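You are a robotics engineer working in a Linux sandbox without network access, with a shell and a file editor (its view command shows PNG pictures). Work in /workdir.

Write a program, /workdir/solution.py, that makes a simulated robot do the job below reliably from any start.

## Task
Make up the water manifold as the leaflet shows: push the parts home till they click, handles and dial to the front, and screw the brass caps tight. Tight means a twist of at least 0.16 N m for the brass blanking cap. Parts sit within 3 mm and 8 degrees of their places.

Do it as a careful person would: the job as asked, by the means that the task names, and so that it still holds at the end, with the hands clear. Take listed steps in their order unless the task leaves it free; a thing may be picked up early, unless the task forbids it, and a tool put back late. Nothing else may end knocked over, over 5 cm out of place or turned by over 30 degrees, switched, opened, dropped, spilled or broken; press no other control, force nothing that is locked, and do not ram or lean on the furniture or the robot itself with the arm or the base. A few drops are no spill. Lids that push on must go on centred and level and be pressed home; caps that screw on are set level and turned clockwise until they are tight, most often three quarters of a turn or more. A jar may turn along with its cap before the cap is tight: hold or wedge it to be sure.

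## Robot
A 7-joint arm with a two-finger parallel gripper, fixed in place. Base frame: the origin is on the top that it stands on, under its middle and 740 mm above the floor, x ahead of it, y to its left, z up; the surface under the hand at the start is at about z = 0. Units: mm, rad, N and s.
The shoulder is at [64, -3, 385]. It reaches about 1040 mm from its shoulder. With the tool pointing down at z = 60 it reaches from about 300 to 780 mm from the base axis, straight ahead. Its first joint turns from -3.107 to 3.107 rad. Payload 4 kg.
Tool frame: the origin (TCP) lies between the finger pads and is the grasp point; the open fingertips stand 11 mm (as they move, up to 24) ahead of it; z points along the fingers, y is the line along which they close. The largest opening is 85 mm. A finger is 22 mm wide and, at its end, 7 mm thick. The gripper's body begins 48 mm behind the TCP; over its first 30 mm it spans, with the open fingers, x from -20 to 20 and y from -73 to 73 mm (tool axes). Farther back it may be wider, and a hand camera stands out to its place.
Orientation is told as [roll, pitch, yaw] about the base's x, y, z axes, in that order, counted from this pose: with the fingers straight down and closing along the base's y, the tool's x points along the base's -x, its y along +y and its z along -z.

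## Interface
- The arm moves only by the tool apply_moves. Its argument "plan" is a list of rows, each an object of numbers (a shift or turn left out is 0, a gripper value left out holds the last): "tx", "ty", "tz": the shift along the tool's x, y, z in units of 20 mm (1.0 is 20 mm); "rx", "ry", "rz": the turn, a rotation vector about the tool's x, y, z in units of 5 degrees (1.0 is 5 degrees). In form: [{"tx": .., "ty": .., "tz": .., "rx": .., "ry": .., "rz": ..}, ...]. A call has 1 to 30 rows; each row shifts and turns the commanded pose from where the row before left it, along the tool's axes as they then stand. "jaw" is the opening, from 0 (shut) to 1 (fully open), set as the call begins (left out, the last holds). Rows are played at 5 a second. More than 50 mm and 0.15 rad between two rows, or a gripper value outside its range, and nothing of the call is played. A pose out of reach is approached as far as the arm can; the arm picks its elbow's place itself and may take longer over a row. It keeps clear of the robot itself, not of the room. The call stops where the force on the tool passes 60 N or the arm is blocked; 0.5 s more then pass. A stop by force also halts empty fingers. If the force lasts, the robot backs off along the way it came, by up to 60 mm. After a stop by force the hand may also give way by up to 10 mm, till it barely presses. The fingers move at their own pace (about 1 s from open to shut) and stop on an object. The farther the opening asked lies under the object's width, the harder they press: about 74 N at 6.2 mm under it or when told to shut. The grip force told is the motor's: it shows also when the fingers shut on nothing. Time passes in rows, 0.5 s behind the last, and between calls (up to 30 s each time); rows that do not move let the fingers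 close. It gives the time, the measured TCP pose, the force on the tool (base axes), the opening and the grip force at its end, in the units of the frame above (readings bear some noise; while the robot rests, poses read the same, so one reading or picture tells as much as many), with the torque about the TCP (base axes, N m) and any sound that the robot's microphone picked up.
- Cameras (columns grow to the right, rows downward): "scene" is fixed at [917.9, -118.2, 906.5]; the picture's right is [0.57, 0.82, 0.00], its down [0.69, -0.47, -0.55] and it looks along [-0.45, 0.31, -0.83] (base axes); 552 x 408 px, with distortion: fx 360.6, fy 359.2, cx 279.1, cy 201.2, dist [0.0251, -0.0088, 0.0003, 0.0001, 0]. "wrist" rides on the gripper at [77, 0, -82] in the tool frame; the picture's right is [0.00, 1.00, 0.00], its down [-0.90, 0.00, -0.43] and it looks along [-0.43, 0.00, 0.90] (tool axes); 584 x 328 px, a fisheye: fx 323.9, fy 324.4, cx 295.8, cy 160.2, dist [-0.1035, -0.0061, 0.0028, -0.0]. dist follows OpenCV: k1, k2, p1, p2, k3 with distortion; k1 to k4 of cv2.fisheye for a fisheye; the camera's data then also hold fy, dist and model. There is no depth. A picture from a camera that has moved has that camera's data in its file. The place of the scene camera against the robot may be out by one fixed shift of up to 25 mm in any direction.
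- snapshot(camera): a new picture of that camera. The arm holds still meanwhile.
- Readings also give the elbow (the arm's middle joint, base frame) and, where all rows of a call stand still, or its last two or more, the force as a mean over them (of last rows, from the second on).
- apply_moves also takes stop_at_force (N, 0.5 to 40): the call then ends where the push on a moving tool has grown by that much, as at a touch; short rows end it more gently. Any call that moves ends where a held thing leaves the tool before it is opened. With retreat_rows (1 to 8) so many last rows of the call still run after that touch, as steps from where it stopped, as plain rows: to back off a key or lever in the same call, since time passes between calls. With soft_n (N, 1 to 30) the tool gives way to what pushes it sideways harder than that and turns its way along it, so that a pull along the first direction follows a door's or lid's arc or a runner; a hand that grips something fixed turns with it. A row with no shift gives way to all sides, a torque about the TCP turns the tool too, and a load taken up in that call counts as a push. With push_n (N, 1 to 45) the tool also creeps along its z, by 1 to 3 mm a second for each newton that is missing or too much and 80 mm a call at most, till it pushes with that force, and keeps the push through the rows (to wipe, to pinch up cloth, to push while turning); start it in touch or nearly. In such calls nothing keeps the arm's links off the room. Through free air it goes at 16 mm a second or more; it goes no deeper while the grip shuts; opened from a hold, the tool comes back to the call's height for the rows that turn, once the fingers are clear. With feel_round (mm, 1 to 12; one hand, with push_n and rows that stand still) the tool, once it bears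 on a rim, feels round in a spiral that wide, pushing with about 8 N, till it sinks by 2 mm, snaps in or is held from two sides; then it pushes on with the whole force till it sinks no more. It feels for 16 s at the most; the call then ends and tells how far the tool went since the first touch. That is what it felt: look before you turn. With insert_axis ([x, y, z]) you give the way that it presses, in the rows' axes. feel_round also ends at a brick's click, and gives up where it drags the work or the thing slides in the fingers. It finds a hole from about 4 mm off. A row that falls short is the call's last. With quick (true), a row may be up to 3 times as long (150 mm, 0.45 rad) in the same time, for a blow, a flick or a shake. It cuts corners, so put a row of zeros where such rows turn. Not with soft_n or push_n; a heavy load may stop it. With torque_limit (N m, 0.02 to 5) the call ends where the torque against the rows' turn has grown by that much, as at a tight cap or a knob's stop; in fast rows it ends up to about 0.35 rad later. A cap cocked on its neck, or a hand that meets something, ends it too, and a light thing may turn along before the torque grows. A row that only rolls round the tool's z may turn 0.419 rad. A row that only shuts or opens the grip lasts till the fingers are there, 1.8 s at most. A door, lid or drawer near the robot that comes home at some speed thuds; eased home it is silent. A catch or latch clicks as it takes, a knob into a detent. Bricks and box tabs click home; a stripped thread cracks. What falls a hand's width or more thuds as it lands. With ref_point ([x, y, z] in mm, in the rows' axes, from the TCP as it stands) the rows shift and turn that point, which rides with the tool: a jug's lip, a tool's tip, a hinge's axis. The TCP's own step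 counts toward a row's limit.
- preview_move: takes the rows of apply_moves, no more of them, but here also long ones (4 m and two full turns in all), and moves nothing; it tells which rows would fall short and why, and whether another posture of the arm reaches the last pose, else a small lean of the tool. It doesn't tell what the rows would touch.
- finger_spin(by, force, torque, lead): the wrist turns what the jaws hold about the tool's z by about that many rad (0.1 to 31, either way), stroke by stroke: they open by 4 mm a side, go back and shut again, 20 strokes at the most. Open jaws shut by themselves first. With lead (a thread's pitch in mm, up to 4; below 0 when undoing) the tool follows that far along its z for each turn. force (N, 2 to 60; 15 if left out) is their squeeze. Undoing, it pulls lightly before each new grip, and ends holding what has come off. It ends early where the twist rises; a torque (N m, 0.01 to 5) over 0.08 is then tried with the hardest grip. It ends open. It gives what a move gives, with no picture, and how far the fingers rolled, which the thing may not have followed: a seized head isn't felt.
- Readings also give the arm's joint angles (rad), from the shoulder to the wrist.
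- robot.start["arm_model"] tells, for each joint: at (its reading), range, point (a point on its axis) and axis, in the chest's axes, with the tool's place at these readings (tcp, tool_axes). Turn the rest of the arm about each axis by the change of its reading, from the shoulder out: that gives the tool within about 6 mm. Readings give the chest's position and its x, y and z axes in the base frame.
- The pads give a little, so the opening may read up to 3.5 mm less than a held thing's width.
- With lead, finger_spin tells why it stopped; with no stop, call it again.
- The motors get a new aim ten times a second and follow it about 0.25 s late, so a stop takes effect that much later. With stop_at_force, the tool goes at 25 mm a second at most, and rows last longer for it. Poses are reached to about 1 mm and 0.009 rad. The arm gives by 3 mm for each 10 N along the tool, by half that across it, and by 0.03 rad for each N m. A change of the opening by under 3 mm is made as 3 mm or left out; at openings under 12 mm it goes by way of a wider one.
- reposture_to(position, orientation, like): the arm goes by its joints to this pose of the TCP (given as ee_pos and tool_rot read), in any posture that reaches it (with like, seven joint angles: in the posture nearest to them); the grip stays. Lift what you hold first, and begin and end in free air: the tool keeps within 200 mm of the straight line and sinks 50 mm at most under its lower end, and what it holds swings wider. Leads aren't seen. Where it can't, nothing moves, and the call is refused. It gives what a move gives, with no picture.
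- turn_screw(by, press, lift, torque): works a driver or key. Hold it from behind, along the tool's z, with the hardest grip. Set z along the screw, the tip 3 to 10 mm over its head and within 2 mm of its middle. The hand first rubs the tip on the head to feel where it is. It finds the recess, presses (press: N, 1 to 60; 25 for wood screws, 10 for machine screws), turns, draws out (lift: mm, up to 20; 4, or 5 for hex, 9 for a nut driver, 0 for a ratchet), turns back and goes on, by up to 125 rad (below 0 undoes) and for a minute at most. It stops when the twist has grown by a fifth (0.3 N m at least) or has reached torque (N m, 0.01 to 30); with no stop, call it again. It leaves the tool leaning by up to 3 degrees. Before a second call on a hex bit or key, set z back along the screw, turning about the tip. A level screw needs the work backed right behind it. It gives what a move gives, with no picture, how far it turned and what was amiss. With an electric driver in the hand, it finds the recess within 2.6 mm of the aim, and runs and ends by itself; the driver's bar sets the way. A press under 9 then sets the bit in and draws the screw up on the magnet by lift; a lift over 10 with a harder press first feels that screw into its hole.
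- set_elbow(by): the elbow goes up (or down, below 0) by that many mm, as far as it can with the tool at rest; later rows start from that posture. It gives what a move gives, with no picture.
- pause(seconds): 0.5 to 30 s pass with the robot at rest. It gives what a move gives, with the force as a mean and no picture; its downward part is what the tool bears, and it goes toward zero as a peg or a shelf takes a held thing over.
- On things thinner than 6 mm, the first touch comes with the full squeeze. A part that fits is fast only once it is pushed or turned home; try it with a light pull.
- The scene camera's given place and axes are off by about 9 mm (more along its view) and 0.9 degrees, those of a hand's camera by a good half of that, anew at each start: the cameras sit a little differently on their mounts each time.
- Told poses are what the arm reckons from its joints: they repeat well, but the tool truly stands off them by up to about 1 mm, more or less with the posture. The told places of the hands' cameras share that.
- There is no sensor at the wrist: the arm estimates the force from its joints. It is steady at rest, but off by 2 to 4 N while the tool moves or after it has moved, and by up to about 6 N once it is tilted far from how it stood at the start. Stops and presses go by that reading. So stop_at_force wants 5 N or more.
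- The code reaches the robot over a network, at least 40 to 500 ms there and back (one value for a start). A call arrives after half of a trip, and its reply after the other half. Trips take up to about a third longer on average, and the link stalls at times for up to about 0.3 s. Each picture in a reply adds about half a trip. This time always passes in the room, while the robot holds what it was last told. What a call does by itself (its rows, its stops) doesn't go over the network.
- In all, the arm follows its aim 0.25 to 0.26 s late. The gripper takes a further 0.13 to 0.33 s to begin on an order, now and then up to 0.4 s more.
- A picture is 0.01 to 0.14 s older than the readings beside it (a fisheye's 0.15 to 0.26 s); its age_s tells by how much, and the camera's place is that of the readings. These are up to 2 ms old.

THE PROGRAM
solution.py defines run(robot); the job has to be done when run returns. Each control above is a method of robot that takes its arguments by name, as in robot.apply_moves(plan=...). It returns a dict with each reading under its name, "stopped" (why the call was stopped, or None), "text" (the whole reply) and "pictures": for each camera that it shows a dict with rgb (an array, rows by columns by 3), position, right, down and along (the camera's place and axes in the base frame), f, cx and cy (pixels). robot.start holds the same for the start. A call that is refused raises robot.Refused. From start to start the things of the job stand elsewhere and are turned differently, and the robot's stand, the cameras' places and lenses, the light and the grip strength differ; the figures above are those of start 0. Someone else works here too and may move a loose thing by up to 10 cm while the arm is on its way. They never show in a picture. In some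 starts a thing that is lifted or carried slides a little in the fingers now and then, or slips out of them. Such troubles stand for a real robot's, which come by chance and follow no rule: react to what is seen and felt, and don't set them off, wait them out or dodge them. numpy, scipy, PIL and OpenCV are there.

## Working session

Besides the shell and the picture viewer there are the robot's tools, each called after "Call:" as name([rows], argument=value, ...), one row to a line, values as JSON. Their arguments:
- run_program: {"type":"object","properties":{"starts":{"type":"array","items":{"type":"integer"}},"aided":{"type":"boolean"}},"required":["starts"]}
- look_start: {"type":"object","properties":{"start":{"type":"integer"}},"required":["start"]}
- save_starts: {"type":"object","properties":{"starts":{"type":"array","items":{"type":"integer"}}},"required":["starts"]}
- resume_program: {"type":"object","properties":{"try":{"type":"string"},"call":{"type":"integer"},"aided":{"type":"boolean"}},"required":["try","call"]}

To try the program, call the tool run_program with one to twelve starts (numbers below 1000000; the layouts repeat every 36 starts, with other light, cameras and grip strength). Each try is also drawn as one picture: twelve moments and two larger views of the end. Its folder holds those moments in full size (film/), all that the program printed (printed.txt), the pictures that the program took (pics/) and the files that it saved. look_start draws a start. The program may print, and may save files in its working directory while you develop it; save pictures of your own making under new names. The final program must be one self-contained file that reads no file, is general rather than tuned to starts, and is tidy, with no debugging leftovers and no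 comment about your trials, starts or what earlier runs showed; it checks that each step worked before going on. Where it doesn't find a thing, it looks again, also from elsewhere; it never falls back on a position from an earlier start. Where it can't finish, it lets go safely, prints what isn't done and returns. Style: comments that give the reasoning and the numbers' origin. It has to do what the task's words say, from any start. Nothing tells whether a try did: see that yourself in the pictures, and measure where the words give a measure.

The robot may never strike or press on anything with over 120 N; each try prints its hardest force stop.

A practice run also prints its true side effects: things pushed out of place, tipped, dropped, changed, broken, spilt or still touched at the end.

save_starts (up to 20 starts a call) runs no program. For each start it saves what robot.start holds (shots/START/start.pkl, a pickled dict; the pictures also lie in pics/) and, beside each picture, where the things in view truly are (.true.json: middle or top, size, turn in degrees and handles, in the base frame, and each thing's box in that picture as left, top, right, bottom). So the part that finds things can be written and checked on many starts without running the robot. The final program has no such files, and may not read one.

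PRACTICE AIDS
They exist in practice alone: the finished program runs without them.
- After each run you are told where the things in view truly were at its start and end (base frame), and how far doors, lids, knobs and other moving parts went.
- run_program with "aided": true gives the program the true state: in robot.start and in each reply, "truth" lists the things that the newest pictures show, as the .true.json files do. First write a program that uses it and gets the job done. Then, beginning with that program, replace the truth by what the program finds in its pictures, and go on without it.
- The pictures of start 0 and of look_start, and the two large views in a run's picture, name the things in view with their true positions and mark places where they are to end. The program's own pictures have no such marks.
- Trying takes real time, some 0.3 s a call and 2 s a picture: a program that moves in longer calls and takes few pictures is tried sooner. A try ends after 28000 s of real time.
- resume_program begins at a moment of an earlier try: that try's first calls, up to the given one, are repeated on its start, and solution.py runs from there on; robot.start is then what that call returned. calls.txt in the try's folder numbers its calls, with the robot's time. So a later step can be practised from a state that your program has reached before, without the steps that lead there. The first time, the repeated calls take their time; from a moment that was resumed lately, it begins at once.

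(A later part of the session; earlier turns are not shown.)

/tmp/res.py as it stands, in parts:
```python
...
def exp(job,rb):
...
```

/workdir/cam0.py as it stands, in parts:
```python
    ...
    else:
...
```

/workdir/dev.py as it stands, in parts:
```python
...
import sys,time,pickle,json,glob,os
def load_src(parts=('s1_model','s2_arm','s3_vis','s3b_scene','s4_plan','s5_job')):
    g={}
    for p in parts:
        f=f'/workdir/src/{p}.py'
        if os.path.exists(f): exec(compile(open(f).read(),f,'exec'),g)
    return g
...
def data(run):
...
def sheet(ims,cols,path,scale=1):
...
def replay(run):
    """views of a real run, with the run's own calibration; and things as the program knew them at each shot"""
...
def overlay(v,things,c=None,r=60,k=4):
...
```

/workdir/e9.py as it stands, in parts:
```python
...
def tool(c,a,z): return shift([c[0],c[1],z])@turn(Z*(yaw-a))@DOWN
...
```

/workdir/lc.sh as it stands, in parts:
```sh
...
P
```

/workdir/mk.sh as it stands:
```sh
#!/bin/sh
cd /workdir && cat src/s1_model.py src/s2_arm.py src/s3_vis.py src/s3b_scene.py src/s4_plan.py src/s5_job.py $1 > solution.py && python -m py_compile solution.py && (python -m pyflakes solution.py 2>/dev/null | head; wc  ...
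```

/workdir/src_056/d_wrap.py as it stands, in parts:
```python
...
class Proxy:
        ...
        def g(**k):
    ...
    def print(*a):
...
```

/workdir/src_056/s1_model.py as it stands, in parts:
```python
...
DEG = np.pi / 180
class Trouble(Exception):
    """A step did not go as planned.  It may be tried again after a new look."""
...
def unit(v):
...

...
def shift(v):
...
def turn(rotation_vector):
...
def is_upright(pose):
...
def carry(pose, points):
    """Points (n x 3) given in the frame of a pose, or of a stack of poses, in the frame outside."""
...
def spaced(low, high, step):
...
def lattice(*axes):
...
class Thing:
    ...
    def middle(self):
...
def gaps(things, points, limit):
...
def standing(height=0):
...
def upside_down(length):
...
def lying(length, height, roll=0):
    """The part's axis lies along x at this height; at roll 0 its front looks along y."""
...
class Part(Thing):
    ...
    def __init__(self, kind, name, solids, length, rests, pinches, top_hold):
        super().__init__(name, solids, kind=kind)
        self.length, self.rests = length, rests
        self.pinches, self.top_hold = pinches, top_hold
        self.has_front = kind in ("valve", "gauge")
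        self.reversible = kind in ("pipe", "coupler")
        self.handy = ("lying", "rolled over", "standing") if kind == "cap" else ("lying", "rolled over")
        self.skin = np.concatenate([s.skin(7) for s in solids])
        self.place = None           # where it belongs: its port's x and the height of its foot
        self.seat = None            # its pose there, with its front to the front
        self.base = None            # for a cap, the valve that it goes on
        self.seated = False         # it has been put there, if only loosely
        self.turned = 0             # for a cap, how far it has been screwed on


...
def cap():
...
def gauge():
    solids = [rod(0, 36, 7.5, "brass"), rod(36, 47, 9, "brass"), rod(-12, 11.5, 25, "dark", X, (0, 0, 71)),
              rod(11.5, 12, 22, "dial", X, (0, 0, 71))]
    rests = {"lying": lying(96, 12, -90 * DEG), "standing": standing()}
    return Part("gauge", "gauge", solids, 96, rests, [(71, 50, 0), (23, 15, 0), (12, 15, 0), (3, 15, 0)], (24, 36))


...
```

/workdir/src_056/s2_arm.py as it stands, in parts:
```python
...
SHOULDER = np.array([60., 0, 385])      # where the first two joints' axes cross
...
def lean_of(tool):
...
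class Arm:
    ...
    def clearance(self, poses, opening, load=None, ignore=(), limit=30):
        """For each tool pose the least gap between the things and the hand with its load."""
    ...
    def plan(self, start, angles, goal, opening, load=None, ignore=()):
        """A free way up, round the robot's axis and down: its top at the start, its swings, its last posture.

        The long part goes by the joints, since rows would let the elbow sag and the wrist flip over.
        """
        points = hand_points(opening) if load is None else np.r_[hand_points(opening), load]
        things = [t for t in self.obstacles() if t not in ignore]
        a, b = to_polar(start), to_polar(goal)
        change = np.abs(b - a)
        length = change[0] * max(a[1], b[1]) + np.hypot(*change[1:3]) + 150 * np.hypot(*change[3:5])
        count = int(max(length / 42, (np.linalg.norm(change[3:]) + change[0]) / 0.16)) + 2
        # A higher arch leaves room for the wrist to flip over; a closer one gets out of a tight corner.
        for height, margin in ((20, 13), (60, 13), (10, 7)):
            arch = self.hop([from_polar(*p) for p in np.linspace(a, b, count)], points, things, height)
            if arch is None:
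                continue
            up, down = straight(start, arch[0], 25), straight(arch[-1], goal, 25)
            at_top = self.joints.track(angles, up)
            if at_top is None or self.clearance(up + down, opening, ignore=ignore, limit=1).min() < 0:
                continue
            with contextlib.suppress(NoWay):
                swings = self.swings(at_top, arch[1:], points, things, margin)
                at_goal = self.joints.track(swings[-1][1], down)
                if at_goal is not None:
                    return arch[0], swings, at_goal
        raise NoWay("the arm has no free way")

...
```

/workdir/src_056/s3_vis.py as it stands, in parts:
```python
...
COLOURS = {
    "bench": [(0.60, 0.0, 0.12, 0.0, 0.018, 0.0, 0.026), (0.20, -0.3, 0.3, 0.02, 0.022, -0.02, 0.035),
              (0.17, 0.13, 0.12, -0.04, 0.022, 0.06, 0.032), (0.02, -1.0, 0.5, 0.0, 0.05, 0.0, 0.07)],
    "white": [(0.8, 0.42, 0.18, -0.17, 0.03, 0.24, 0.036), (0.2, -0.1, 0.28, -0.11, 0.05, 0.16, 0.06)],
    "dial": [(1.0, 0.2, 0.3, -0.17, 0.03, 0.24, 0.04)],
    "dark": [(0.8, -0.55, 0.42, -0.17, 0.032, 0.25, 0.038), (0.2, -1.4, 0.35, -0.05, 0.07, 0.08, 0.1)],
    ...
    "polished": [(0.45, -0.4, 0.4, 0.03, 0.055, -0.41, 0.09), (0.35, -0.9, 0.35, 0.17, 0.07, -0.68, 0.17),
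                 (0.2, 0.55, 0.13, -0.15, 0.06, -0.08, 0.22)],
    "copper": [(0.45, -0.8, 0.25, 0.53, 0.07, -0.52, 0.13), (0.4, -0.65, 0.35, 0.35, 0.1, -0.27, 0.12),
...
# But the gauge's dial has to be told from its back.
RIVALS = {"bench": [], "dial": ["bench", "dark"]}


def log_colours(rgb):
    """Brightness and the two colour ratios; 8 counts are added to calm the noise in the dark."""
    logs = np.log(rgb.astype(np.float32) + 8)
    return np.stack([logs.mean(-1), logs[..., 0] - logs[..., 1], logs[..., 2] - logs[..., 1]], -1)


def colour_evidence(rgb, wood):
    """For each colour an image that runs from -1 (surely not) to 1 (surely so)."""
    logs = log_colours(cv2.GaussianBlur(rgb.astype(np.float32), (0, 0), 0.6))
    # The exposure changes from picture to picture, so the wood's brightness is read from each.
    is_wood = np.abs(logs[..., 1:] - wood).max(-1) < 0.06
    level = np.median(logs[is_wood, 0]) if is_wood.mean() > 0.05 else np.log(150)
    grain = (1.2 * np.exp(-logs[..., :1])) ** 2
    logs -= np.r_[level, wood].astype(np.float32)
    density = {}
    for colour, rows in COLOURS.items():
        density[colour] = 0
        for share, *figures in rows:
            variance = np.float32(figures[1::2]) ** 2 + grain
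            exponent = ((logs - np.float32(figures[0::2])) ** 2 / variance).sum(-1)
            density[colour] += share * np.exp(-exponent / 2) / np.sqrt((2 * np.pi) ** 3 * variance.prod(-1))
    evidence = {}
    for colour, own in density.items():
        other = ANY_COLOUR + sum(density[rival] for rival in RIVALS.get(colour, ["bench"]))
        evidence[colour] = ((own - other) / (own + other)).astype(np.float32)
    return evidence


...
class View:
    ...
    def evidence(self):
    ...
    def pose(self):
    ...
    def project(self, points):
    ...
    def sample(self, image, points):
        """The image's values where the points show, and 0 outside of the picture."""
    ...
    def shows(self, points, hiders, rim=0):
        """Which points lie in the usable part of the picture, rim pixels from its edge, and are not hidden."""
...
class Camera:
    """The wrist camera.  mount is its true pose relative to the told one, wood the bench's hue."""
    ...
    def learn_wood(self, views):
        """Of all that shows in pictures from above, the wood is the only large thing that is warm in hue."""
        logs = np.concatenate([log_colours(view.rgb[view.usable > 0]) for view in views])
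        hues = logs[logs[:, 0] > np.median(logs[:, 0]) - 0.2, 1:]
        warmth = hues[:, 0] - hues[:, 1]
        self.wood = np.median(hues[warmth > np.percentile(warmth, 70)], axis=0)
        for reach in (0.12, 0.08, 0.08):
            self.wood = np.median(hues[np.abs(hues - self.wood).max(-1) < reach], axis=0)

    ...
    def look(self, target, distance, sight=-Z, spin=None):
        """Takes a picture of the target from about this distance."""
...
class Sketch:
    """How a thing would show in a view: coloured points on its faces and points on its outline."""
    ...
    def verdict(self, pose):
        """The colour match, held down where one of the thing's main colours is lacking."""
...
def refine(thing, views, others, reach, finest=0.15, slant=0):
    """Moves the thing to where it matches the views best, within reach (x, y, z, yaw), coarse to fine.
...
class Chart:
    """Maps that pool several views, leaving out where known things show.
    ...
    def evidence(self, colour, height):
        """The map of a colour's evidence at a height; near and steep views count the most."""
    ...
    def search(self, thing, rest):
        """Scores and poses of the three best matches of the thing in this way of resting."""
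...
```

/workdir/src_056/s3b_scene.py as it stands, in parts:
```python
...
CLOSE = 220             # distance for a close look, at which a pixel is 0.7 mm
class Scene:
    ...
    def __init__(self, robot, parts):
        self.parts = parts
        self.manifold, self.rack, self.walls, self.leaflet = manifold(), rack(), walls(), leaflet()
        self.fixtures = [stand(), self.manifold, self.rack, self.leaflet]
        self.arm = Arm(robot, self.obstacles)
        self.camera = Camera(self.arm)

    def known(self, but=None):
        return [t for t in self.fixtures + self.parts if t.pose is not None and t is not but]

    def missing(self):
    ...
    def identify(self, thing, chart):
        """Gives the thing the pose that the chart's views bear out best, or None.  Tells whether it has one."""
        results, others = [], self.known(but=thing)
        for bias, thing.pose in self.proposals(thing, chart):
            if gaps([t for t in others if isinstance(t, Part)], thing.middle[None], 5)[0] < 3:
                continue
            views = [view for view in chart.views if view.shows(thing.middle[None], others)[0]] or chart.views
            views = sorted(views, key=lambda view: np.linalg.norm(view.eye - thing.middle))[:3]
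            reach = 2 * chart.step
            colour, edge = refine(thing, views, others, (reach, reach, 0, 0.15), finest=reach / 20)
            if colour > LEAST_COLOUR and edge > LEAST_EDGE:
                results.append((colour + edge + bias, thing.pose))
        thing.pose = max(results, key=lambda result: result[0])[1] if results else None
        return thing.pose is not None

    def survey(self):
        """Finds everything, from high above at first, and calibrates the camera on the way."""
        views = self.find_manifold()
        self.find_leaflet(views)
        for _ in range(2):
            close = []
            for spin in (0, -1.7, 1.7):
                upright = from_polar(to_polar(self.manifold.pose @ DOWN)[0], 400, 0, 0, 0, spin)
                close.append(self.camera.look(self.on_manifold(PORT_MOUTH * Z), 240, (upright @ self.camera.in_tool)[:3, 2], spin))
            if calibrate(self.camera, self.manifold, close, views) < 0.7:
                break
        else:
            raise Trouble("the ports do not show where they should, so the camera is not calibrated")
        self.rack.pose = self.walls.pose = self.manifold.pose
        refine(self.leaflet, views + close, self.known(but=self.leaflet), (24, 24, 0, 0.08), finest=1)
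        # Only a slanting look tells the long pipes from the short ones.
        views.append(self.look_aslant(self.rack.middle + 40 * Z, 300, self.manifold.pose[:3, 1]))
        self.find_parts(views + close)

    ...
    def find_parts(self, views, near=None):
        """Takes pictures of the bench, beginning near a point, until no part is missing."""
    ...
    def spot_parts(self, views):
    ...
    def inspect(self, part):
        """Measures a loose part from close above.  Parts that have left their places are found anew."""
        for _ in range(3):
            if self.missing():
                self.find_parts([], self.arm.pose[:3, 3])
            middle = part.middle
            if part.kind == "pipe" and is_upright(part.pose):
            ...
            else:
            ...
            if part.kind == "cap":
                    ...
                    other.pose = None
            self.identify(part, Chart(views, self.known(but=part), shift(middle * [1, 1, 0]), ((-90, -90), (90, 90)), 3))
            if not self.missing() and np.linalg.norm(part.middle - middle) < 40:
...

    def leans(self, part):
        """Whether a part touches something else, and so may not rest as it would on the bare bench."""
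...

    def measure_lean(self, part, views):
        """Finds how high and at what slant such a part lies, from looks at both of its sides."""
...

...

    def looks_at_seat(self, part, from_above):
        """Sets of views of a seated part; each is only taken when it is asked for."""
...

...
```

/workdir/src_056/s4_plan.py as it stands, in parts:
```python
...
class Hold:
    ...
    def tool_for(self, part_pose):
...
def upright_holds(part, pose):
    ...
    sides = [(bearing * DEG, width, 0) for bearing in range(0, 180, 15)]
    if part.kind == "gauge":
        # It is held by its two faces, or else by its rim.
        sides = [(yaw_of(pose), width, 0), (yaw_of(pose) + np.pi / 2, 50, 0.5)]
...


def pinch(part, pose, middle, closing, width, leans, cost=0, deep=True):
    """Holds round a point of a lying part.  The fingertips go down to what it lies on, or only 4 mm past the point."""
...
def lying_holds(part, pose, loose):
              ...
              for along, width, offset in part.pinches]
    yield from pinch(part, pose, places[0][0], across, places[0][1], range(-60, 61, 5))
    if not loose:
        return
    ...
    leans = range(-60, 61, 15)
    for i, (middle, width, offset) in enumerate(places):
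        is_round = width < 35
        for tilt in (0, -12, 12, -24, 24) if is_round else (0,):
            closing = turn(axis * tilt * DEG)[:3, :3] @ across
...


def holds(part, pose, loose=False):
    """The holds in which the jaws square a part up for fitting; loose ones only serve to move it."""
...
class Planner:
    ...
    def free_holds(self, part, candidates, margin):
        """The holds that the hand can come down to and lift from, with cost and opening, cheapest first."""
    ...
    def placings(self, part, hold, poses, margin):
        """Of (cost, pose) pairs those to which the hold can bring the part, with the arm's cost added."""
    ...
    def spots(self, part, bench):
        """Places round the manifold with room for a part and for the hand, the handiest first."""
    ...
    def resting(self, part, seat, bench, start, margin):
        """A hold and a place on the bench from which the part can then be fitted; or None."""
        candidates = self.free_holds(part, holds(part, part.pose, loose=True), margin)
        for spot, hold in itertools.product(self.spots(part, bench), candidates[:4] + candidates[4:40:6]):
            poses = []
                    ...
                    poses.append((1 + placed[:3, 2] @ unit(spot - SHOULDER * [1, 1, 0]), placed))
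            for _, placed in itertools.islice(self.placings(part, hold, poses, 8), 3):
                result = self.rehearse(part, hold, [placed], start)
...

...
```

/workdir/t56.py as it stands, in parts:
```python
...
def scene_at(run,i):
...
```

```bash
cd /workdir; ./lc.sh 056_start128 548 563; echo ....; ./lc.sh 056_start128 778 850 | grep -v "swing\|mv3 \|mv2 " ; echo ....; ./lc.sh 056_start145 870 902 | grep -v "swing"
```

```text
#549 snapshot 49 inspect
#550 1228.1 swing p=[63,-194,122] F=[-1.5,-0.7,-2.3] w=84.8
#552 snapshot 50 look_aslant
>>   cap end [0.   0.04 0.04]
#553 1234.5 mv1 jaw0.61 p=[63,-194,122] F=[-0.6,-1.4,-1.3] w=52.1
#554 1240.5 swing p=[38,-224,106] F=[0.5,-0.4,0.1] w=52.1
#556 snapshot 51 pick
#557 1246.1 mv16 {sf9} p=[38,-185,38] F=[-0.3,-0.5,-1.4] w=52.1
#558 1247.6 mv4 {sf9} p=[37,-179,28] F=[1.5,-0.3,-0.4] w=52.1
#559 1249.6 mv1 jaw0.0 p=[38,-179,28] F=[1.5,0.0,-0.6] w=0.0
#560 1251.3 mv1 jaw0.61 p=[38,-179,28] F=[1.4,-0.1,-0.7] w=51.7
#561 1252.5 mv3  p=[38,-224,106] F=[0.3,0.8,-1.4] w=51.7
>> trouble: the jaws closed to 0 mm,which is not the cap
#562 1253.8 mv3  p=[38,-224,156] F=[0.1,-0.1,-2.7] w=51.7
#563 1255.5 mv1 jaw1.0 p=[38,-224,156] F=[0.4,-0.2,-2.5] w=85.3
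....
#778 snapshot 66 looks_at_seat
#781 snapshot 67 looks_at_seat
>>   front green valve: 2.8 colour 0.76 edge 0.71
#787 snapshot 68 inspect
#788 1895.4 mv1 jaw0.25 p=[579,-173,125] F=[-0.1,0.3,-1.6] w=21.6
#790 1900.0 mv1  p=[550,-169,118] F=[-0.2,0.5,-0.8] w=21.6
#792 snapshot 69 pick
#793 1905.6 mv16 {sf9} p=[570,-153,44] F=[0.1,-0.2,-2.3] w=21.6
#794 1907.0 mv4 {sf9} p=[573,-151,33] F=[0.3,-0.3,-1.0] w=21.6
#795 1908.5 mv1 jaw0.0 p=[572,-151,33] F=[-0.1,-0.3,-0.8] w=14.7
#796 1910.3 mv6 {sf25} p=[572,-151,64] F=[-1.1,-0.7,-3.3] w=14.7
>> trouble: the held thing left the tool; the commanded pose is now the measured one
#799 1915.1 mv1 jaw0.15 p=[604,-42,87] F=[0.1,-0.7,-1.9] w=12.8
#801 1917.3 mv1  p=[604,-41,155] F=[0.2,-0.4,-2.1] w=12.8
#802 1919.4 mv1 jaw1.0 p=[605,-41,155] F=[0.0,-0.4,-2.0] w=85.3
#805 snapshot 70 find_parts
#808 snapshot 71 inspect
#809 1932.4 mv1 jaw0.82 p=[600,-61,125] F=[-0.6,0.1,-0.4] w=70.3
#812 snapshot 72 pick
#813 1951.0 mv16 {sf9} p=[643,-12,35] F=[-0.7,-0.8,-1.8] w=70.3
#814 1952.5 mv4 {sf9} p=[640,-15,26] F=[-1.5,-1.6,-1.7] w=70.3
#815 1954.8 mv1 jaw0.0 p=[641,-15,26] F=[-2.1,-1.3,-1.4] w=50.0
#816 1956.7 mv6 {sf25} p=[640,-16,54] F=[-1.2,-1.1,-4.2] w=50.0
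>> trouble: the held thing left the tool; the commanded pose is now the measured one
#818 1961.7 mv1 jaw0.36 p=[513,-13,83] F=[-0.9,-0.5,-2.3] w=31.3
#821 1965.8 mv1 jaw1.0 p=[513,-13,169] F=[-1.4,-1.6,-3.3] w=85.3
#824 snapshot 73 find_parts
#827 snapshot 74 find_parts
#830 snapshot 75 inspect
#833 snapshot 76 inspect
#836 snapshot 77 measure_lean
#839 snapshot 78 measure_lean
>>   lean gauge [(np.float64(0.87),array([0.2,1. ,8.5]),np.float64(-0.06)),(np.float64(0.88),array([0. ,0.9,8.3]),np.float64(-0.04))] [436.1 -48.3  18
#840 2014.2 mv1 jaw0.82 p=[456,21,106] F=[-2.2,-1.7,-2.4] w=69.9
#843 snapshot 79 pick
>> trouble: the gauge is no longer where it was
#845 2026.2 mv1 jaw1.0 p=[421,16,157] F=[-1.3,-1.2,-2.3] w=85.3
#848 snapshot 80 find_parts
....
#870 snapshot 85 looks_at_seat
>>   front green valve: 0.0 colour 0.56 edge 0.65
#873 snapshot 86 inspect
#874 2353.7 mv1  p=[725,119,143] F=[-2.0,-0.9,0.5] w=85.1
#875 2355.1 mv1 jaw0.82 p=[725,120,144] F=[-2.4,-1.4,1.6] w=70.3
#877 2359.1 mv2  p=[741,99,111] F=[-1.8,-1.1,1.5] w=70.3
#879 snapshot 87 pick
#880 2365.6 mv16 {sf9} p=[745,119,36] F=[-1.4,-0.4,1.9] w=70.3
#881 2367.3 mv4 {sf9} p=[743,122,25] F=[-2.5,-0.2,0.0] w=70.3
#882 2369.6 mv1 jaw0.0 p=[744,122,26] F=[-3.3,-0.2,2.8] w=14.8
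#883 2371.7 mv1 jaw0.82 p=[744,121,25] F=[-1.6,-1.5,0.4] w=70.8
#884 2373.2 mv3  p=[742,98,111] F=[-0.8,0.7,0.5] w=70.3
>> trouble: the jaws closed to 15 mm,which is not the gauge
#885 2374.7 mv3  p=[742,98,161] F=[-2.1,-0.7,0.0] w=70.8
#886 2376.3 mv1 jaw1.0 p=[742,98,161] F=[-2.2,-0.3,0.1] w=85.1
#889 snapshot 88 inspect
#892 snapshot 89 inspect
#893 2391.5 mv1  p=[718,85,146] F=[-2.9,0.5,0.8] w=85.1
#894 2393.0 mv1 jaw0.82 p=[719,85,147] F=[-2.7,0.9,1.4] w=70.3
#897 snapshot 90 pick
#898 2402.5 mv16 {sf9} p=[738,62,35] F=[-3.1,0.1,1.8] w=70.3
#899 2404.3 mv4 {sf9} p=[738,59,24] F=[-2.1,-1.1,2.1] w=70.3
#900 2406.4 mv1 jaw0.0 p=[738,59,24] F=[-2.2,0.0,1.7] w=50.1
#901 2408.3 mv6 {sf25} p=[738,60,51] F=[-3.2,-0.3,2.0] w=30.5  stopped in row 6: the held thing left the tool; the commanded pose is now the measured 
>> trouble: stopped in row 6: the held thing left the tool; the commanded pose is now the measured one
#902 2410.0 mv1 jaw0.51 p=[738,60,51] F=[-3.0,-0.1,2.1] w=43.7
```

```bash
cd /workdir; export OMP_NUM_THREADS=1 OPENBLAS_NUM_THREADS=1
python - <<'E'
s=open('src/s3_vis.py').read()
a=s.index('def log_colours'); b=s.index('    evidence = {}\n')
s=s[:a]+'''CLIPPED = 250           # a channel that reads more than this may truly be any brighter
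TO_RATIOS = np.float32([[1 / 3, 1, 0], [1 / 3, -1, -1], [1 / 3, 0, 1]])


def log_colours(rgb):
    """Brightness and the two colour ratios; 8 counts are added to calm the noise in the dark."""
    return np.log(rgb.astype(np.float32) + 8) @ TO_RATIOS


def colour_misfit(logs, clipped, colour):
    """How the pixels differ from a colour, once their clipped channels are raised to suit it."""
    misfit, some = logs - np.float32(colour), clipped.any(-1)
    excess, clipped = misfit[some] @ np.linalg.inv(TO_RATIOS), clipped[some]
    gain = np.where(clipped.all(-1), excess.max(-1).clip(0), np.where(clipped, -9, excess).max(-1))
    misfit[some] = np.where(clipped, np.maximum(excess, gain[:, None]), excess) @ TO_RATIOS
    return misfit


def colour_evidence(rgb, wood):
    """For each colour an image that runs from -1 (surely not) to 1 (surely so)."""
    image = cv2.GaussianBlur(rgb.astype(np.float32), (0, 0), 0.6)
    logs, clipped = log_colours(image), image > CLIPPED
    # The exposure changes from picture to picture, so the wood's brightness is read from each.
    misfit = colour_misfit(logs, clipped, np.r_[0, wood])
    is_wood = (np.abs(misfit[..., 1:]).max(-1) < 0.06) & ~clipped.all(-1)
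    level = np.median(misfit[is_wood, 0]) if is_wood.mean() > 0.05 else np.log(150)
    grain = (1.2 * np.exp(-logs[..., :1])) ** 2
    density = {}
    for colour, rows in COLOURS.items():
        density[colour] = 0
        for share, *figures in rows:
            variance = np.float32(figures[1::2]) ** 2 + grain
            exponent = (colour_misfit(logs, clipped, np.r_[level, wood] + figures[0::2]) ** 2 / variance).sum(-1)
            density[colour] += share * np.exp(-exponent / 2) / np.sqrt((2 * np.pi) ** 3 * variance.prod(-1))
'''+s[b:]
s=s.replace('''RIVALS = {"bench": [], "dial": ["bench", "dark"]}


CLIPPED''','''RIVALS = {"bench": [], "dial": ["bench", "dark"]}
CLIPPED''')
s=s.replace("log_colours(view.rgb[view.usable > 0]) for view in views])","log_colours(view.rgb[(view.usable > 0) & (view.rgb.max(-1) < CLIPPED)]) for view in views])")
open('src/s3_vis.py','w').write(s)
E
cat > t57.py <<'E'
# verdicts in close pictures, old and new colour code
from dev import *
from multiprocessing import Pool
old={}
for p in ('s1_model','s2_arm','s3_vis'): exec(open(f'/workdir/src_056/{p}.py').read(),old)
def one(run):
    d,cam,views,world=replay(run); w0=cam.wood.copy(); n=[i for i,v in enumerate(views) if 'find_manifold' in v.label][:-1]
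    cam.learn_wood([views[i] for i in n]); w1=cam.wood.copy(); R={}
    for i,v in enumerate(views[:-1]):
        if not v.label.startswith('pick'): continue
        v=views[i-1]; W=world(i); W=[t for t in W if t.pose is not None]
        for p in W:
            if isinstance(p,Part) and not p.seated and np.linalg.norm(v.project(p.middle[None])[0]-cam.centre)<20:
                r=[]
                for f,w in ((old['colour_evidence'],w0),(colour_evidence,w1)):
                    v.__dict__['evidence']={c:im*v.usable for c,im in f(v.rgb,w).items()}
                    s=Sketch(p,v,[t for t in W if t is not p]); r+=[s.verdict(p.pose) if s.count>8 else 9]
                R.setdefault(p.kind,[]).append(r)
    return '%s wood %s %s clip %.2f '%(run,w0.round(2),(w1-w0).round(2),np.mean([(v.rgb.max(-1)>250).mean() for v in views]))+' '.join('%s %.2f>%.2f'%(k[:3],*np.min(r,0)) for k,r in sorted(R.items()))
runs=[f.split('/')[-2] for f in sorted(glob.glob('/workdir/runs/05[56]*/data.pkl'))]
for r in Pool(2).imap(one,runs): print(r,flush=True)
E
time python t57.py
```

```text
055_start107 wood [ 0.18 -0.29] [ 0.   -0.01] clip 0.07 pip 0.86>0.85 val 0.68>0.69
055_start109 wood [ 0.19 -0.22] [ 0. -0.] clip 0.08 cap 0.92>0.93 cou 0.94>0.95 gau 0.84>0.85 pip 0.84>0.84 val 0.80>0.81
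055_start113 wood [ 0.18 -0.28] [ 0. -0.] clip 0.08 pip 0.82>0.81 val 0.87>0.86
055_start116 wood [ 0.21 -0.26] [-0.  0.] clip 0.01 cap 0.93>0.93 cou 0.92>0.92 gau 0.83>0.83 pip 0.87>0.87 val 0.87>0.87
055_start74 wood [ 0.18 -0.3 ] [ 0. -0.] clip 0.05 cap 0.78>0.92 cou 0.92>0.93 gau 0.80>0.80 pip 0.88>0.88 val 0.88>0.88
055_start82 wood [ 0.21 -0.29] [0. 0.] clip 0.02 cap 0.81>0.73 cou 0.94>0.94 gau 0.80>0.80 pip 0.86>0.86 val 0.84>0.84
055_start86 wood [ 0.19 -0.26] [0. 0.] clip 0.02 pip 0.86>0.86 val 0.87>0.87
055_start87 wood [ 0.23 -0.32] [ 0. -0.] clip 0.01 cap 0.92>0.92 cou 0.96>0.96 gau 0.67>0.67 pip 0.87>0.87 val 0.84>0.84
055_start89 wood [ 0.21 -0.27] [ 0. -0.] clip 0.06 cap 0.92>0.92 cou 0.98>0.98 gau 0.86>0.86 pip 0.46>0.46 val 0.88>0.88
055_start92 wood [ 0.18 -0.27] [ 0. -0.] clip 0.03 cap 0.90>0.90 cou 0.94>0.94 gau 0.61>0.61 pip 0.87>0.87 val 0.81>0.81
055_start93 wood [ 0.16 -0.26] [-0.  0.] clip 0.01 cap 0.76>0.28 cou 0.96>0.96 gau 0.79>0.79 pip 0.86>0.86 val 0.80>0.80
055_start99 wood [ 0.17 -0.26] [ 0. -0.] clip 0.02 cap 0.86>0.80 cou 0.94>0.94 gau 0.38>0.38 pip 0.90>0.90 val 0.85>0.85
056_start112 wood [ 0.16 -0.23] [ 0. -0.] clip 0.03 cap 0.95>0.95 cou 0.95>0.95 gau 0.75>0.75 pip 0.89>0.89 val 0.88>0.88
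056_start114 wood [ 0.21 -0.27] [-0.  0.] clip 0.01 cap 0.78>0.83 cou 0.94>0.94 gau 0.82>0.82 pip 0.85>0.85 val 0.90>0.90
056_start118 wood [ 0.19 -0.25] [ 0. -0.] clip 0.04 cap 0.85>0.73 cou 0.96>0.96 gau 0.82>0.82 pip 0.89>0.89 val 0.86>0.86
056_start119 wood [ 0.2 -0.3] [ 0. -0.] clip 0.01 cap 0.93>0.93 cou 0.96>0.96 gau 0.84>0.84 pip 0.86>0.86 val 0.87>0.87
056_start122 wood [ 0.12 -0.17] [ 0. -0.] clip 0.17 cap 0.20>0.58 cou 0.96>0.30 gau 0.84>0.84 pip 0.87>0.87 val 0.87>0.42
056_start123 wood [ 0.28 -0.34] [ 0. -0.] clip 0.14 cap 0.93>0.94 cou 0.35>0.97 gau 0.65>0.65 pip 0.87>0.86 val 0.41>0.85
056_start128 wood [ 0.16 -0.23] [0. 0.] clip 0.01 cap 0.81>0.56 cou 0.97>0.97 gau 0.19>0.19 pip 0.88>0.88 val 0.78>0.77
056_start135 wood [ 0.22 -0.3 ] [ 0. -0.] clip 0.04 cap 0.73>0.62 cou 0.95>0.95 gau 0.43>0.43 pip 0.89>0.89 val 0.85>0.86
056_start138 wood [ 0.2  -0.31] [ 0. -0.] clip 0.01 cap 0.96>0.96 cou 0.97>0.97 pip 0.88>0.88 val 0.88>0.88
056_start143 wood [ 0.18 -0.29] [ 0. -0.] clip 0.02 cap 0.82>0.82 cou 0.97>0.97 pip 0.85>0.85 val 0.78>0.78
056_start145 wood [ 0.22 -0.28] [-0.  0.] clip 0.01 cap 0.61>0.61 cou 0.95>0.95 gau 0.83>0.83 pip 0.90>0.90 val 0.84>0.84
056_start149 wood [ 0.22 -0.26] [0. 0.] clip 0.02 cap 0.93>0.93 cou 0.96>0.96 gau 0.41>0.41 pip 0.90>0.90 val 0.88>0.88
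real	2m0.516s
user	3m49.572s
sys	0m2.574s
```

```bash
cd /workdir; export OMP_NUM_THREADS=1 OPENBLAS_NUM_THREADS=1
python - <<'E'
s=open('src/s3_vis.py').read()
s=s.replace("""    gain = np.where(clipped.all(-1), excess.max(-1).clip(0), np.where(clipped, -9, excess).max(-1))
    misfit[some] = np.where(clipped, np.maximum(excess, gain[:, None]), excess) @ TO_RATIOS
""","""    gain = np.where(clipped, -np.inf, excess).max(-1, keepdims=True)
    misfit[some] = np.where(clipped, np.maximum(excess, gain), excess) @ TO_RATIOS
""")
s=s.replace("""        evidence[colour] = ((own - other) / (own + other)).astype(np.float32)
""","""        evidence[colour] = ((own - other) / (own + other)).astype(np.float32)
        evidence[colour][clipped.all(-1)] = BURNT_OUT.get(colour, 0)
""")
s=s.replace("""CLIPPED = 250 ""","""# Pure white has no hue left; it comes from white things and from glare on brass.
BURNT_OUT = {"white": 0.9, "dial": 0.9, "polished": 0.7, "brass": 0.5, "bench": -0.5}
CLIPPED = 250 """)
s=s.replace("(0.2, 0.55, 0.13, -0.15, 0.06, -0.08, 0.22)]","(0.2, 0.6, 0.3, -0.1, 0.08, -0.25, 0.22)]")
open('src/s3_vis.py','w').write(s)
E
time python t57.py | cut -d' ' -f1,7- | sed 's/.*start\([0-9]*\).*clip/\1/'
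```

```text
107 0.07 pip 0.86>0.85 val 0.68>0.68
109 0.08 cap 0.92>0.94 cou 0.94>0.92 gau 0.84>0.85 pip 0.84>0.84 val 0.80>0.81
113 0.08 pip 0.82>0.81 val 0.87>0.83
116 0.01 cap 0.93>0.93 cou 0.92>0.92 gau 0.83>0.83 pip 0.87>0.87 val 0.87>0.87
74 0.05 cap 0.78>0.93 cou 0.92>0.93 gau 0.80>0.80 pip 0.88>0.88 val 0.88>0.88
82 0.02 cap 0.81>0.70 cou 0.94>0.94 gau 0.80>0.80 pip 0.86>0.86 val 0.84>0.84
86 0.02 pip 0.86>0.86 val 0.87>0.84
87 0.01 cap 0.92>0.92 cou 0.96>0.96 gau 0.67>0.67 pip 0.87>0.87 val 0.84>0.84
89 0.06 cap 0.92>0.93 cou 0.98>0.98 gau 0.86>0.86 pip 0.46>0.46 val 0.88>0.85
92 0.03 cap 0.90>0.91 cou 0.94>0.94 gau 0.61>0.61 pip 0.87>0.87 val 0.81>0.80
93 0.01 cap 0.76>0.06 cou 0.96>0.95 gau 0.79>0.79 pip 0.86>0.86 val 0.80>0.80
99 0.02 cap 0.86>0.78 cou 0.94>0.91 gau 0.38>0.38 pip 0.90>0.90 val 0.85>0.82
112 0.03 cap 0.95>0.95 cou 0.95>0.95 gau 0.75>0.75 pip 0.89>0.89 val 0.88>0.88
114 0.01 cap 0.78>0.89 cou 0.94>0.94 gau 0.82>0.82 pip 0.85>0.85 val 0.90>0.90
118 0.04 cap 0.85>0.64 cou 0.96>0.94 gau 0.82>0.82 pip 0.89>0.89 val 0.86>0.86
119 0.01 cap 0.93>0.93 cou 0.96>0.96 gau 0.84>0.84 pip 0.86>0.86 val 0.87>0.87
122 0.17 cap 0.20>0.63 cou 0.96>0.87 gau 0.84>0.84 pip 0.87>0.87 val 0.87>0.83
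123 0.14 cap 0.93>0.94 cou 0.35>0.94 gau 0.65>0.65 pip 0.87>0.86 val 0.41>0.85
128 0.01 cap 0.81>0.76 cou 0.97>0.97 gau 0.19>0.19 pip 0.88>0.88 val 0.78>0.77
135 0.04 cap 0.73>0.59 cou 0.95>0.93 gau 0.43>0.43 pip 0.89>0.89 val 0.85>0.85
138 0.01 cap 0.96>0.96 cou 0.97>0.96 pip 0.88>0.88 val 0.88>0.88
143 0.02 cap 0.82>0.82 cou 0.97>0.96 pip 0.85>0.85 val 0.78>0.78
145 0.01 cap 0.61>0.62 cou 0.95>0.95 gau 0.83>0.83 pip 0.90>0.90 val 0.84>0.84
149 0.02 cap 0.93>0.93 cou 0.96>0.96 gau 0.41>0.41 pip 0.90>0.90 val 0.88>0.88
real	2m0.523s
user	3m49.401s
sys	0m2.440s
```

```bash
cd /workdir; export OMP_NUM_THREADS=1 OPENBLAS_NUM_THREADS=1
cat > t58.py <<'E'
from dev import *
S=[]
for run in ('055_start93','056_start118','056_start135','055_start82','056_start122','056_start145','056_start128','055_start99'):
    d,cam,views,world=replay(run)
    for i,v in enumerate(views[:-3]):
        if not (v.label.startswith('inspect') or v.label.startswith('look_asl')): continue
        W=[t for t in world(i+1+v.label.startswith('inspect')) if t.pose is not None]
        for p in W:
            if p.kind=='cap' and not p.seated and is_upright(p.pose) and p.pose[2,2]>0 and np.linalg.norm(v.project(p.middle[None])[0]-cam.centre)<20:
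                pts=p.middle+9*Z+np.array([[0,0,0],[7,0,0],[-7,0,0],[0,7,0],[0,-7,0.]])
                rgb=v.sample(v.rgb.astype(np.float32),pts); ev=v.sample(v.evidence['polished'],pts)
                if ev.min()<0.5:
                    logs=log_colours(v.rgb); lv=np.median(logs[np.abs(logs[...,1:]-cam.wood).max(-1)<.06,0]); k=ev.argmin()
                    print(run[-3:],i,v.label[:4],rgb[k].round(),ev.round(1),(log_colours(rgb[k])-np.r_[lv,cam.wood]).round(2))
E
python t58.py
```

```text
t93 43 insp [244. 251. 255.] [0.1 0.1 0.1 0.1 0.1] [ 0.54 -0.19  0.28]
t93 44 look [244. 251. 240.] [-1.   0.9 -1.  -1.  -1. ] [ 0.5  -0.19  0.22]
118 37 insp [254. 254. 199.] [0.8 1.  0.7 0.7 0.4] [ 0.5  -0.19  0.02]
118 38 look [254. 254. 213.] [0.2 1.  0.7 0.1 0. ] [ 0.44 -0.19  0.08]
135 40 look [255. 255. 193.] [ 0.5 -0.4  1.   0.   1. ] [ 0.36 -0.22  0.03]
135 46 insp [232. 229. 229.] [-0.2 -0.1 -0.2 -0.1 -0.1] [ 0.52 -0.21  0.29]
135 57 insp [255. 255. 206.] [0.8 0.8 0.7 0.7 0.2] [ 0.44 -0.22  0.09]
t82 35 insp [245. 243. 242.] [-0.  -0.  -0.  -0.1  0.1] [ 0.51 -0.2   0.28]
t82 36 look [254. 255. 214.] [1.  0.9 0.3 1.  0.9] [ 0.42 -0.21  0.12]
122 48 look [254. 255. 207.] [ 1.   1.   1.  -0.9  1. ] [ 0.12 -0.12 -0.03]
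145 36 insp [231. 232. 236.] [-0.3 -0.2 -0.1  0.  -0.2] [ 0.68 -0.22  0.3 ]
t99 49 look [254. 254. 194.] [0.9 1.  0.9 0.3 0.9] [ 0.45 -0.17 -0.  ]
t99 62 insp [243. 242. 242.] [0.4 0.5 0.3 0.3 0.8] [ 0.49 -0.16  0.26]
```

```bash
cd /workdir; export OMP_NUM_THREADS=1 OPENBLAS_NUM_THREADS=1
python - <<'E'
s=open('src/s3_vis.py').read()
s=s.replace("(0.2, 0.6, 0.3, -0.1, 0.08, -0.25, 0.22)]","(0.15, 0.55, 0.25, -0.13, 0.07, -0.2, 0.2), (0.05, 0.55, 0.15, -0.18, 0.04, 0.16, 0.12)]")
open('src/s3_vis.py','w').write(s)
E
time python t57.py | cut -d' ' -f1,7- | sed 's/.*start\([0-9]*\).*clip/\1/' | grep -o "^[0-9]*\|cap [^ ]*" | tr '\n' ' '
```

```text
107 109 cap 0.92>0.93 113 116 cap 0.93>0.93 74 cap 0.78>0.93 82 cap 0.81>0.76 86 87 cap 0.92>0.92 89 cap 0.92>0.93 92 cap 0.90>0.90 93 cap 0.76>0.78 99 cap 0.86>0.82 112 cap 0.95>0.95 114 cap 0.78>0.89 118 cap 0.85>0.72 119 cap 0.93>0.93 122 cap 0.20>0.63 123 cap 0.93>0.94 128 cap 0.81>0.80 135 cap 0.73>0.65 138 cap 0.96>0.96 143 cap 0.82>0.82 145 cap 0.61>0.61 149 cap 0.93>0.93 
real	2m4.573s
user	3m58.797s
sys	0m1.923s
```

```bash
cd /workdir; export OMP_NUM_THREADS=1 OPENBLAS_NUM_THREADS=1
python - <<'E'
def sub(f,a,b):
    s=open(f).read(); assert s.count(a)==1,(f,a,s.count(a)); open(f,'w').write(s.replace(a,b))
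def between(f,a,b,new):
    s=open(f).read(); i=s.index(a); j=s.index(b,i); open(f,'w').write(s[:i]+new+s[j:])
m='src/s1_model.py'
sub(m,'''        self.handy = ("lying", "rolled over", "standing") if kind == "cap" else ("lying", "rolled over")
''','''        # It is only set down in ways in which it cannot topple.
        rolls = {"valve": (0,), "gauge": (0, 180)}.get(kind, range(0, 360, 15))
        self.handy = [rest @ turn(Z * roll * DEG) for rest in rests.values() if not is_upright(rest) for roll in rolls]
        self.handy += [standing()] * (kind == "cap")
''')
sub(m,'''    rests = {"lying": lying(96, 12, -90 * DEG), "standing": standing()}
''','''    # On its rim it slants by 14.4 degrees, down to where the end of its stem meets the bench.
    rests = {"lying": lying(96, 12, -90 * DEG), "dial up": lying(96, 12, 90 * DEG), "standing": standing(),
             "on its rim": shift(Z * 19.2) @ turn(-Y * 14.4 * DEG) @ lying(96, 0)}
''')
a='src/s2_arm.py'
sub(a,'''            if at_top is None or self.clearance(up + down, opening, ignore=ignore, limit=1).min() < 0:
''','''            room = self.clearance([start] + up + down, opening, ignore=ignore, limit=1)
            if at_top is None or room.min() < min(room[0], 0):
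''')
p='src/s4_plan.py'
sub(p,'''    yield from pinch(part, pose, places[0][0], across, places[0][1], range(-60, 61, 5))
''','''    on_rim = part.kind == "gauge" and abs(pose[2, 0]) < 0.5
    if on_rim:
        places[0] = places[0][0], part.top_hold[0], 0
    yield from pinch(part, pose, places[0][0], across, places[0][1], range(-60, 61, 5))
''')
sub(p,'''        is_round = width < 35
''','''        is_round = i or not part.has_front
''')
sub(p,"for i, (middle, width, offset) in enumerate(places):","for i, (middle, width, _) in enumerate(places):")
sub(p,'''    if part.kind == "gauge":
        for angle in (-50''','''    if part.kind == "gauge" and not on_rim:
        for angle in (-50''')
between(p,'        candidates = self.free_holds(part, holds(part, part.pose, loose=True), margin)\n','            for _, placed in itertools.islice(self.placings(part, hold, poses, 8), 3):','''        def rests(hold):
            """The ways of resting that leave the jaws as level as they were, and the hand above the bench."""
            tools = [(hold.tool_for(rest), rest) for rest in part.handy]
            return [rest for tool, rest in tools if abs(tool[2, 1]) < abs(hold.tool[2, 1]) + 0.2 and lean_of(tool) < 61 * DEG]

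        candidates = self.free_holds(part, [h for h in holds(part, part.pose, loose=True) if rests(h)], margin)
        for spot, hold in itertools.product(self.spots(part, bench), candidates[:4] + candidates[4:40:6]):
            poses = [shift(spot) @ turn(Z * yaw * DEG) @ rest for rest in rests(hold) for yaw in range(0, 360, 30)]
            # The next hold is easiest with the part's upper end towards the robot.
            poses = [(1 + placed[:3, 2] @ unit(spot - SHOULDER * [1, 1, 0]), placed) for placed in poses]
''')
c='src/s3b_scene.py'
sub(c,'''        self.camera = Camera(self.arm)

''','''        self.camera = Camera(self.arm)
        self.mirages = []           # (part, place) where a far look showed what a close one did not

''')
sub(c,'''            if gaps([t for t in others if isinstance(t, Part)], thing.middle[None], 5)[0] < 3:
                continue
''','''            taken = gaps([t for t in others if isinstance(t, Part)], thing.middle[None], 5)[0] < 3
            if taken or any(t is thing and np.linalg.norm(place - thing.middle) < 30 for t, place in self.mirages):
                continue
''')
sub(c,'''        for _ in range(3):
            if self.missing():
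                self.find_parts([], self''','''        self.mirages = []
        for _ in range(4):
            if self.missing():
                self.find_parts([], self''')
between(c,'            self.identify(part, Chart(views, self.known(but=part), shift(middle','    def leans(self','''            chart = Chart(views, self.known(but=part), shift(middle * [1, 1, 0]), ((-90, -90), (90, 90)), 3)
            if not self.identify(part, chart):
                self.mirages.append((part, middle))
            elif not self.missing() and np.linalg.norm(part.middle - middle) < 40:
                if self.leans(part) or (part.kind == "gauge" and abs(part.pose[2, 0]) < 0.5):
                    self.measure_from_sides(part, views)
                if part.kind == "cap":
                    self.tell_cap_end(part, views)
                return
            self.find_parts(views, middle)
        raise Trouble(f"a close look does not bear out the {part.name}")

''')
between(c,'    def measure_lean(self','    def looks_at_seat','''    def side_looks(self, part, line):
        """Close views of a part from both ends of a level line; each is only taken when it is asked for."""
        for side in (-0.8, 0.8):
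            with contextlib.suppress(NoWay):
                yield self.camera.look(part.middle, CLOSE, unit(side * unit(line * [1, 1, 0]) - Z))

    def measure_from_sides(self, part, views):
        """Finds what does not show from above: the height and slant of a leaning part, and the dial's side."""
        upright, others, results = is_upright(part.pose), self.known(but=part), []
        views = views + list(self.side_looks(part, part.pose[:3, 0] if upright else np.cross(Z, part.pose[:3, 2])))
        searches = [(0, (4, 4, 4, 0.08)), (18, (12, 12, 20, 0.16))] if self.leans(part) else [(0, (4, 4, 0, 0.08))]
        poses = [part.pose] + [part.pose @ turn(Z * np.pi)] * (part.kind == "gauge")
        for pose, (rise, reach) in itertools.product(poses, searches):
            part.pose = shift(Z * rise) @ pose
            match = refine(part, views, others, reach, finest=0.3, slant=0 if upright else reach[2] / 40)
            results.append((sum(match), part.pose))
        part.pose = max(results, key=lambda result: result[0])[1]
        print("  sides", part.name, [(float(round(r, 2)), (q - poses[0])[:3, 3].round(1).tolist(), float(q[2, 2].round(2))) for r, q in results], part.middle.round(1))

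    def tell_cap_end(self, cap, views):
        """A cap has the same outline either way round, but its top is smooth and its mouth is not.

        Seen aslant, a smooth fit leaves under 3 % of the brightness on the top and over 6 % in the mouth.
        """
        disc = lattice(*[spaced(-11, 11, 1)] * 2, [0])
        disc = disc[np.linalg.norm(disc, axis=1) < 11]
        x, y, _ = disc.T
        smooth, upright, doubt = np.c_[x ** 0, x, y, x * x, x * y, y * y], is_upright(cap.pose), 0
        for view in itertools.chain(views, self.side_looks(cap, cap.pose[:3, 0 if upright else 2])):
            for end, outwards in ((0, -1), (cap.length, 1)):
                points = carry(cap.pose, disc + Z * end)
                facing = outwards * cap.pose[:3, 2] @ unit(view.eye - cap.middle)
                if 0.45 < facing < 0.94 and view.shows(points, self.known(but=cap)).all():
                    light = view.sample(cv2.GaussianBlur(log_colours(view.rgb)[..., 0], (0, 0), 0.7), points)
                    rough = np.std(light - smooth @ np.linalg.lstsq(smooth, light, rcond=None)[0])
                    print(f"  cap end {upright} {end} facing {facing:.2f} rough {rough:.3f}")
                    doubt += outwards * np.log(max(rough, 0.015) / 0.04)
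            if upright and abs(doubt) > 0.6:
                break
        if doubt > 0:
            cap.pose = cap.pose @ upside_down(cap.length)

''')
E
cat > t59.py <<'E'
from t56 import *
import re,io,contextlib as cl
from multiprocessing import Pool
def one(run):
    L=open(f'/workdir/runs/{run}/log.txt',errors='ignore').read().split('\n'); out=[]
    d,cam,views,world=replay(run); d,sc,_=scene_at(run,5); sc.camera=cam
    sc.side_looks=lambda *a: []
    for i,v in enumerate(views[:-1]):
        if v.label.startswith('look_asl') and views[i-1].label.startswith('inspect') and not views[i+1].label.startswith('find'):
            W=world(i+1); sc.fixtures,sc.parts=W[:4],W[4:]
            c=[t for t in W if t.name=='cap' and t.pose is not None and not t.seated and np.linalg.norm(v.project(t.middle[None])[0]-cam.centre)<25]
            if not c: continue
            c=c[0]; z=c.pose[2,2]; b=io.StringIO()
            with cl.redirect_stdout(b): sc.tell_cap_end(c,[v])
            m=re.search(r'(\d+) facing (\S+) rough (\S+)',b.getvalue())
            out.append((round(z),float(m[3]) if m else -1,run[-3:],i,m and m[1],m and m[2]))
    return out
runs=[f.split('/')[-2] for f in sorted(glob.glob('/workdir/runs/05[56]*/data.pkl'))]
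R=sum(Pool(2).map(one,runs),[])
for z in (1,-1): print(z,sorted(r[1] for r in R if r[0]==z))
print([r for r in R if r[0]==0])
E
python t59.py
```

```text
1 [-1, -1, -1, -1, -1, 0.002, 0.003, 0.003, 0.003, 0.003, 0.004, 0.004, 0.004, 0.004, 0.004, 0.004, 0.004, 0.004, 0.005, 0.005, 0.005, 0.005, 0.006, 0.006, 0.006, 0.006, 0.006, 0.006, 0.006, 0.007, 0.007, 0.007, 0.007, 0.007, 0.008, 0.008, 0.008, 0.008, 0.009, 0.009, 0.009, 0.009, 0.01, 0.01, 0.01, 0.01, 0.01, 0.011, 0.011, 0.012, 0.013, 0.014, 0.014, 0.015, 0.015, 0.016, 0.017, 0.017, 0.017, 0.017, 0.019, 0.02, 0.02, 0.023, 0.029, 0.075, 0.085]
-1 [-1, 0.115, 0.117, 0.124, 0.128, 0.131, 0.134, 0.141, 0.143, 0.149, 0.151, 0.152, 0.176, 0.184, 0.196, 0.197, 0.199, 0.2, 0.212, 0.213, 0.224, 0.23, 0.234, 0.241, 0.255, 0.266, 0.284, 0.287]
[(0, -1, '145', 59, None, None), (0, -1, '145', 70, None, None), (0, 0.018, '145', 73, '0', '0.47'), (0, -1, '145', 76, None, None), (0, 0.194, '145', 80, '0', '0.46')]
```

```bash
cd /workdir; export OMP_NUM_THREADS=1 OPENBLAS_NUM_THREADS=1
sed -i 's|np.log(max(rough, 0.015) / 0.04)|np.log(max(rough, 0.02) / 0.045)|; s|over 6 % in the mouth|over 7 % in the mouth|' src/s3b_scene.py
python t56.py 056_start149 gauge 59 | cut -c1-200;  python t56.py 056_start128 gauge 76 | cut -c1-200; python - <<'E'
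from t56 import *
for run,i in (('056_start149',58),('056_start128',73),('056_start128',74)):
    d,sc,views=scene_at(run,i); g=sc.parts[-1]; g.pose=None; t0=time.time(); sc.mirages=[]; sc.spot_parts([views[i]]); print(run,i,None if g.pose is None else (g.middle,g.pose[:3,0]),time.time()-t0)
d,sc,views=scene_at('056_start128',76); sc.mirages=[]; g=sc.parts[-1]; mid=g.middle
sc.identify(g,Chart([views[76]],sc.known(but=g),shift(mid*[1,1,0]),((-90,-90),(90,90)),3)); print(sc.leans(g),g.middle,g.pose[:3,0])
sc.side_looks=lambda *a:views[77:79]; t0=time.time(); sc.measure_from_sides(g,[views[76]]); print(g.pose,time.time()-t0)
sheet([overlay(v,[g],g.middle,r=90,k=2)[1] for v in views[76:79]],3,'v/a.png')
E
```

```text
[473.96 -49.82  48.  ] [0. 0. 1.]
[]
[('lying', [1.02, 0.38, 0.37]), ('dial up', [0.33, 0.24, 0.23]), ('standing', [0.62, 0.37, 0.34]), ('on its rim', [1.21, 0.52, 0.29])]
0.0 [486.7 -42.7  19.2] [-0.59 -0.76  0.25] [ 0.79 -0.61  0.  ] [0.82 0.76]
0.15 [487.7 -42.5  12. ] [-0.61 -0.79  0.  ] [ 0. -0. -1.] [0.41 0.4 ]
0 [486.7 -42.7  19.2] [-0.61 -0.76  0.25] [-0.78  0.62  0.  ] [0.85 0.74]
0 [489.7 -46.6  12. ] [-0.5  -0.87  0.  ] [ 0. -0.  1.] [-0.46  0.27]
0.25 [475.7 -52.1  48. ] [0. 0. 1.] [ 0.79 -0.61  0.  ] [0.2  0.45]
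[437.03 -48.1   12.  ] [-0.71  0.7   0.  ]
[]
[('lying', [1.05, 0.42, 0.41]), ('dial up', [0.33, 0.31, 0.23]), ('standing', [0.72, 0.36, 0.36]), ('on its rim', [1.19, 0.42, 0.35])]
0.15 [436.8 -48.3  12. ] [-0.72  0.69  0.  ] [-0. -0. -1.] [0.42 0.49]
0.0 [435.5 -47.   19.2] [-0.69  0.68  0.25] [-0.7  -0.72  0.  ] [0.78 0.7 ]
0.0 [417.5 -32.7  48. ] [0. 0. 1.] [0.69 0.72 0.  ] [0.3  0.45]
0 [437.2 -48.7  12. ] [-0.73  0.69  0.  ] [-0. -0.  1.] [-0.42  0.31]
0 [436.3 -47.5  19.2] [-0.69  0.68  0.25] [0.7  0.71 0.  ] [0.78 0.72]
0 [421.1 -29.   48. ] [0. 0. 1.] [-0.7  -0.72  0.  ] [0.34 0.42]
0.25 [436.8 -48.3  12. ] [-0.72  0.69  0.  ] [-0. -0. -1.] [0.42 0.49]
056_start149 58 (array([486.  , -42.61,  19.2 ]), array([ 0.8, -0.6,  0. ])) 3.3306784629821777
056_start128 73 (array([435.6 , -47.01,  19.2 ]), array([-0.72, -0.69,  0.  ])) 3.391401529312134
056_start128 74 (array([436.25, -47.66,  19.2 ]), array([0.7 , 0.71, 0.  ])) 3.4900314807891846
True [436.28 -47.54  19.2 ] [0.7  0.71 0.  ]
  sides gauge [(1.1, [1.6, -0.9, 10.2], 0.07), (1.13, [1.9, -0.7, 12.1], 0.03), (0.94, [1.4, -1.3, 9.4], 0.07), (0.95, [1.8, -0.8, 11.3], 0.03)] [436.7 -47.7  20.9]
[[  0.69  -0.02  -0.72 471.24]
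 [  0.72   0.02   0.69 -80.98]
 [  0.    -1.     0.03  19.38]
 [  0.     0.     0.     1.  ]] 16.51423692703247
```

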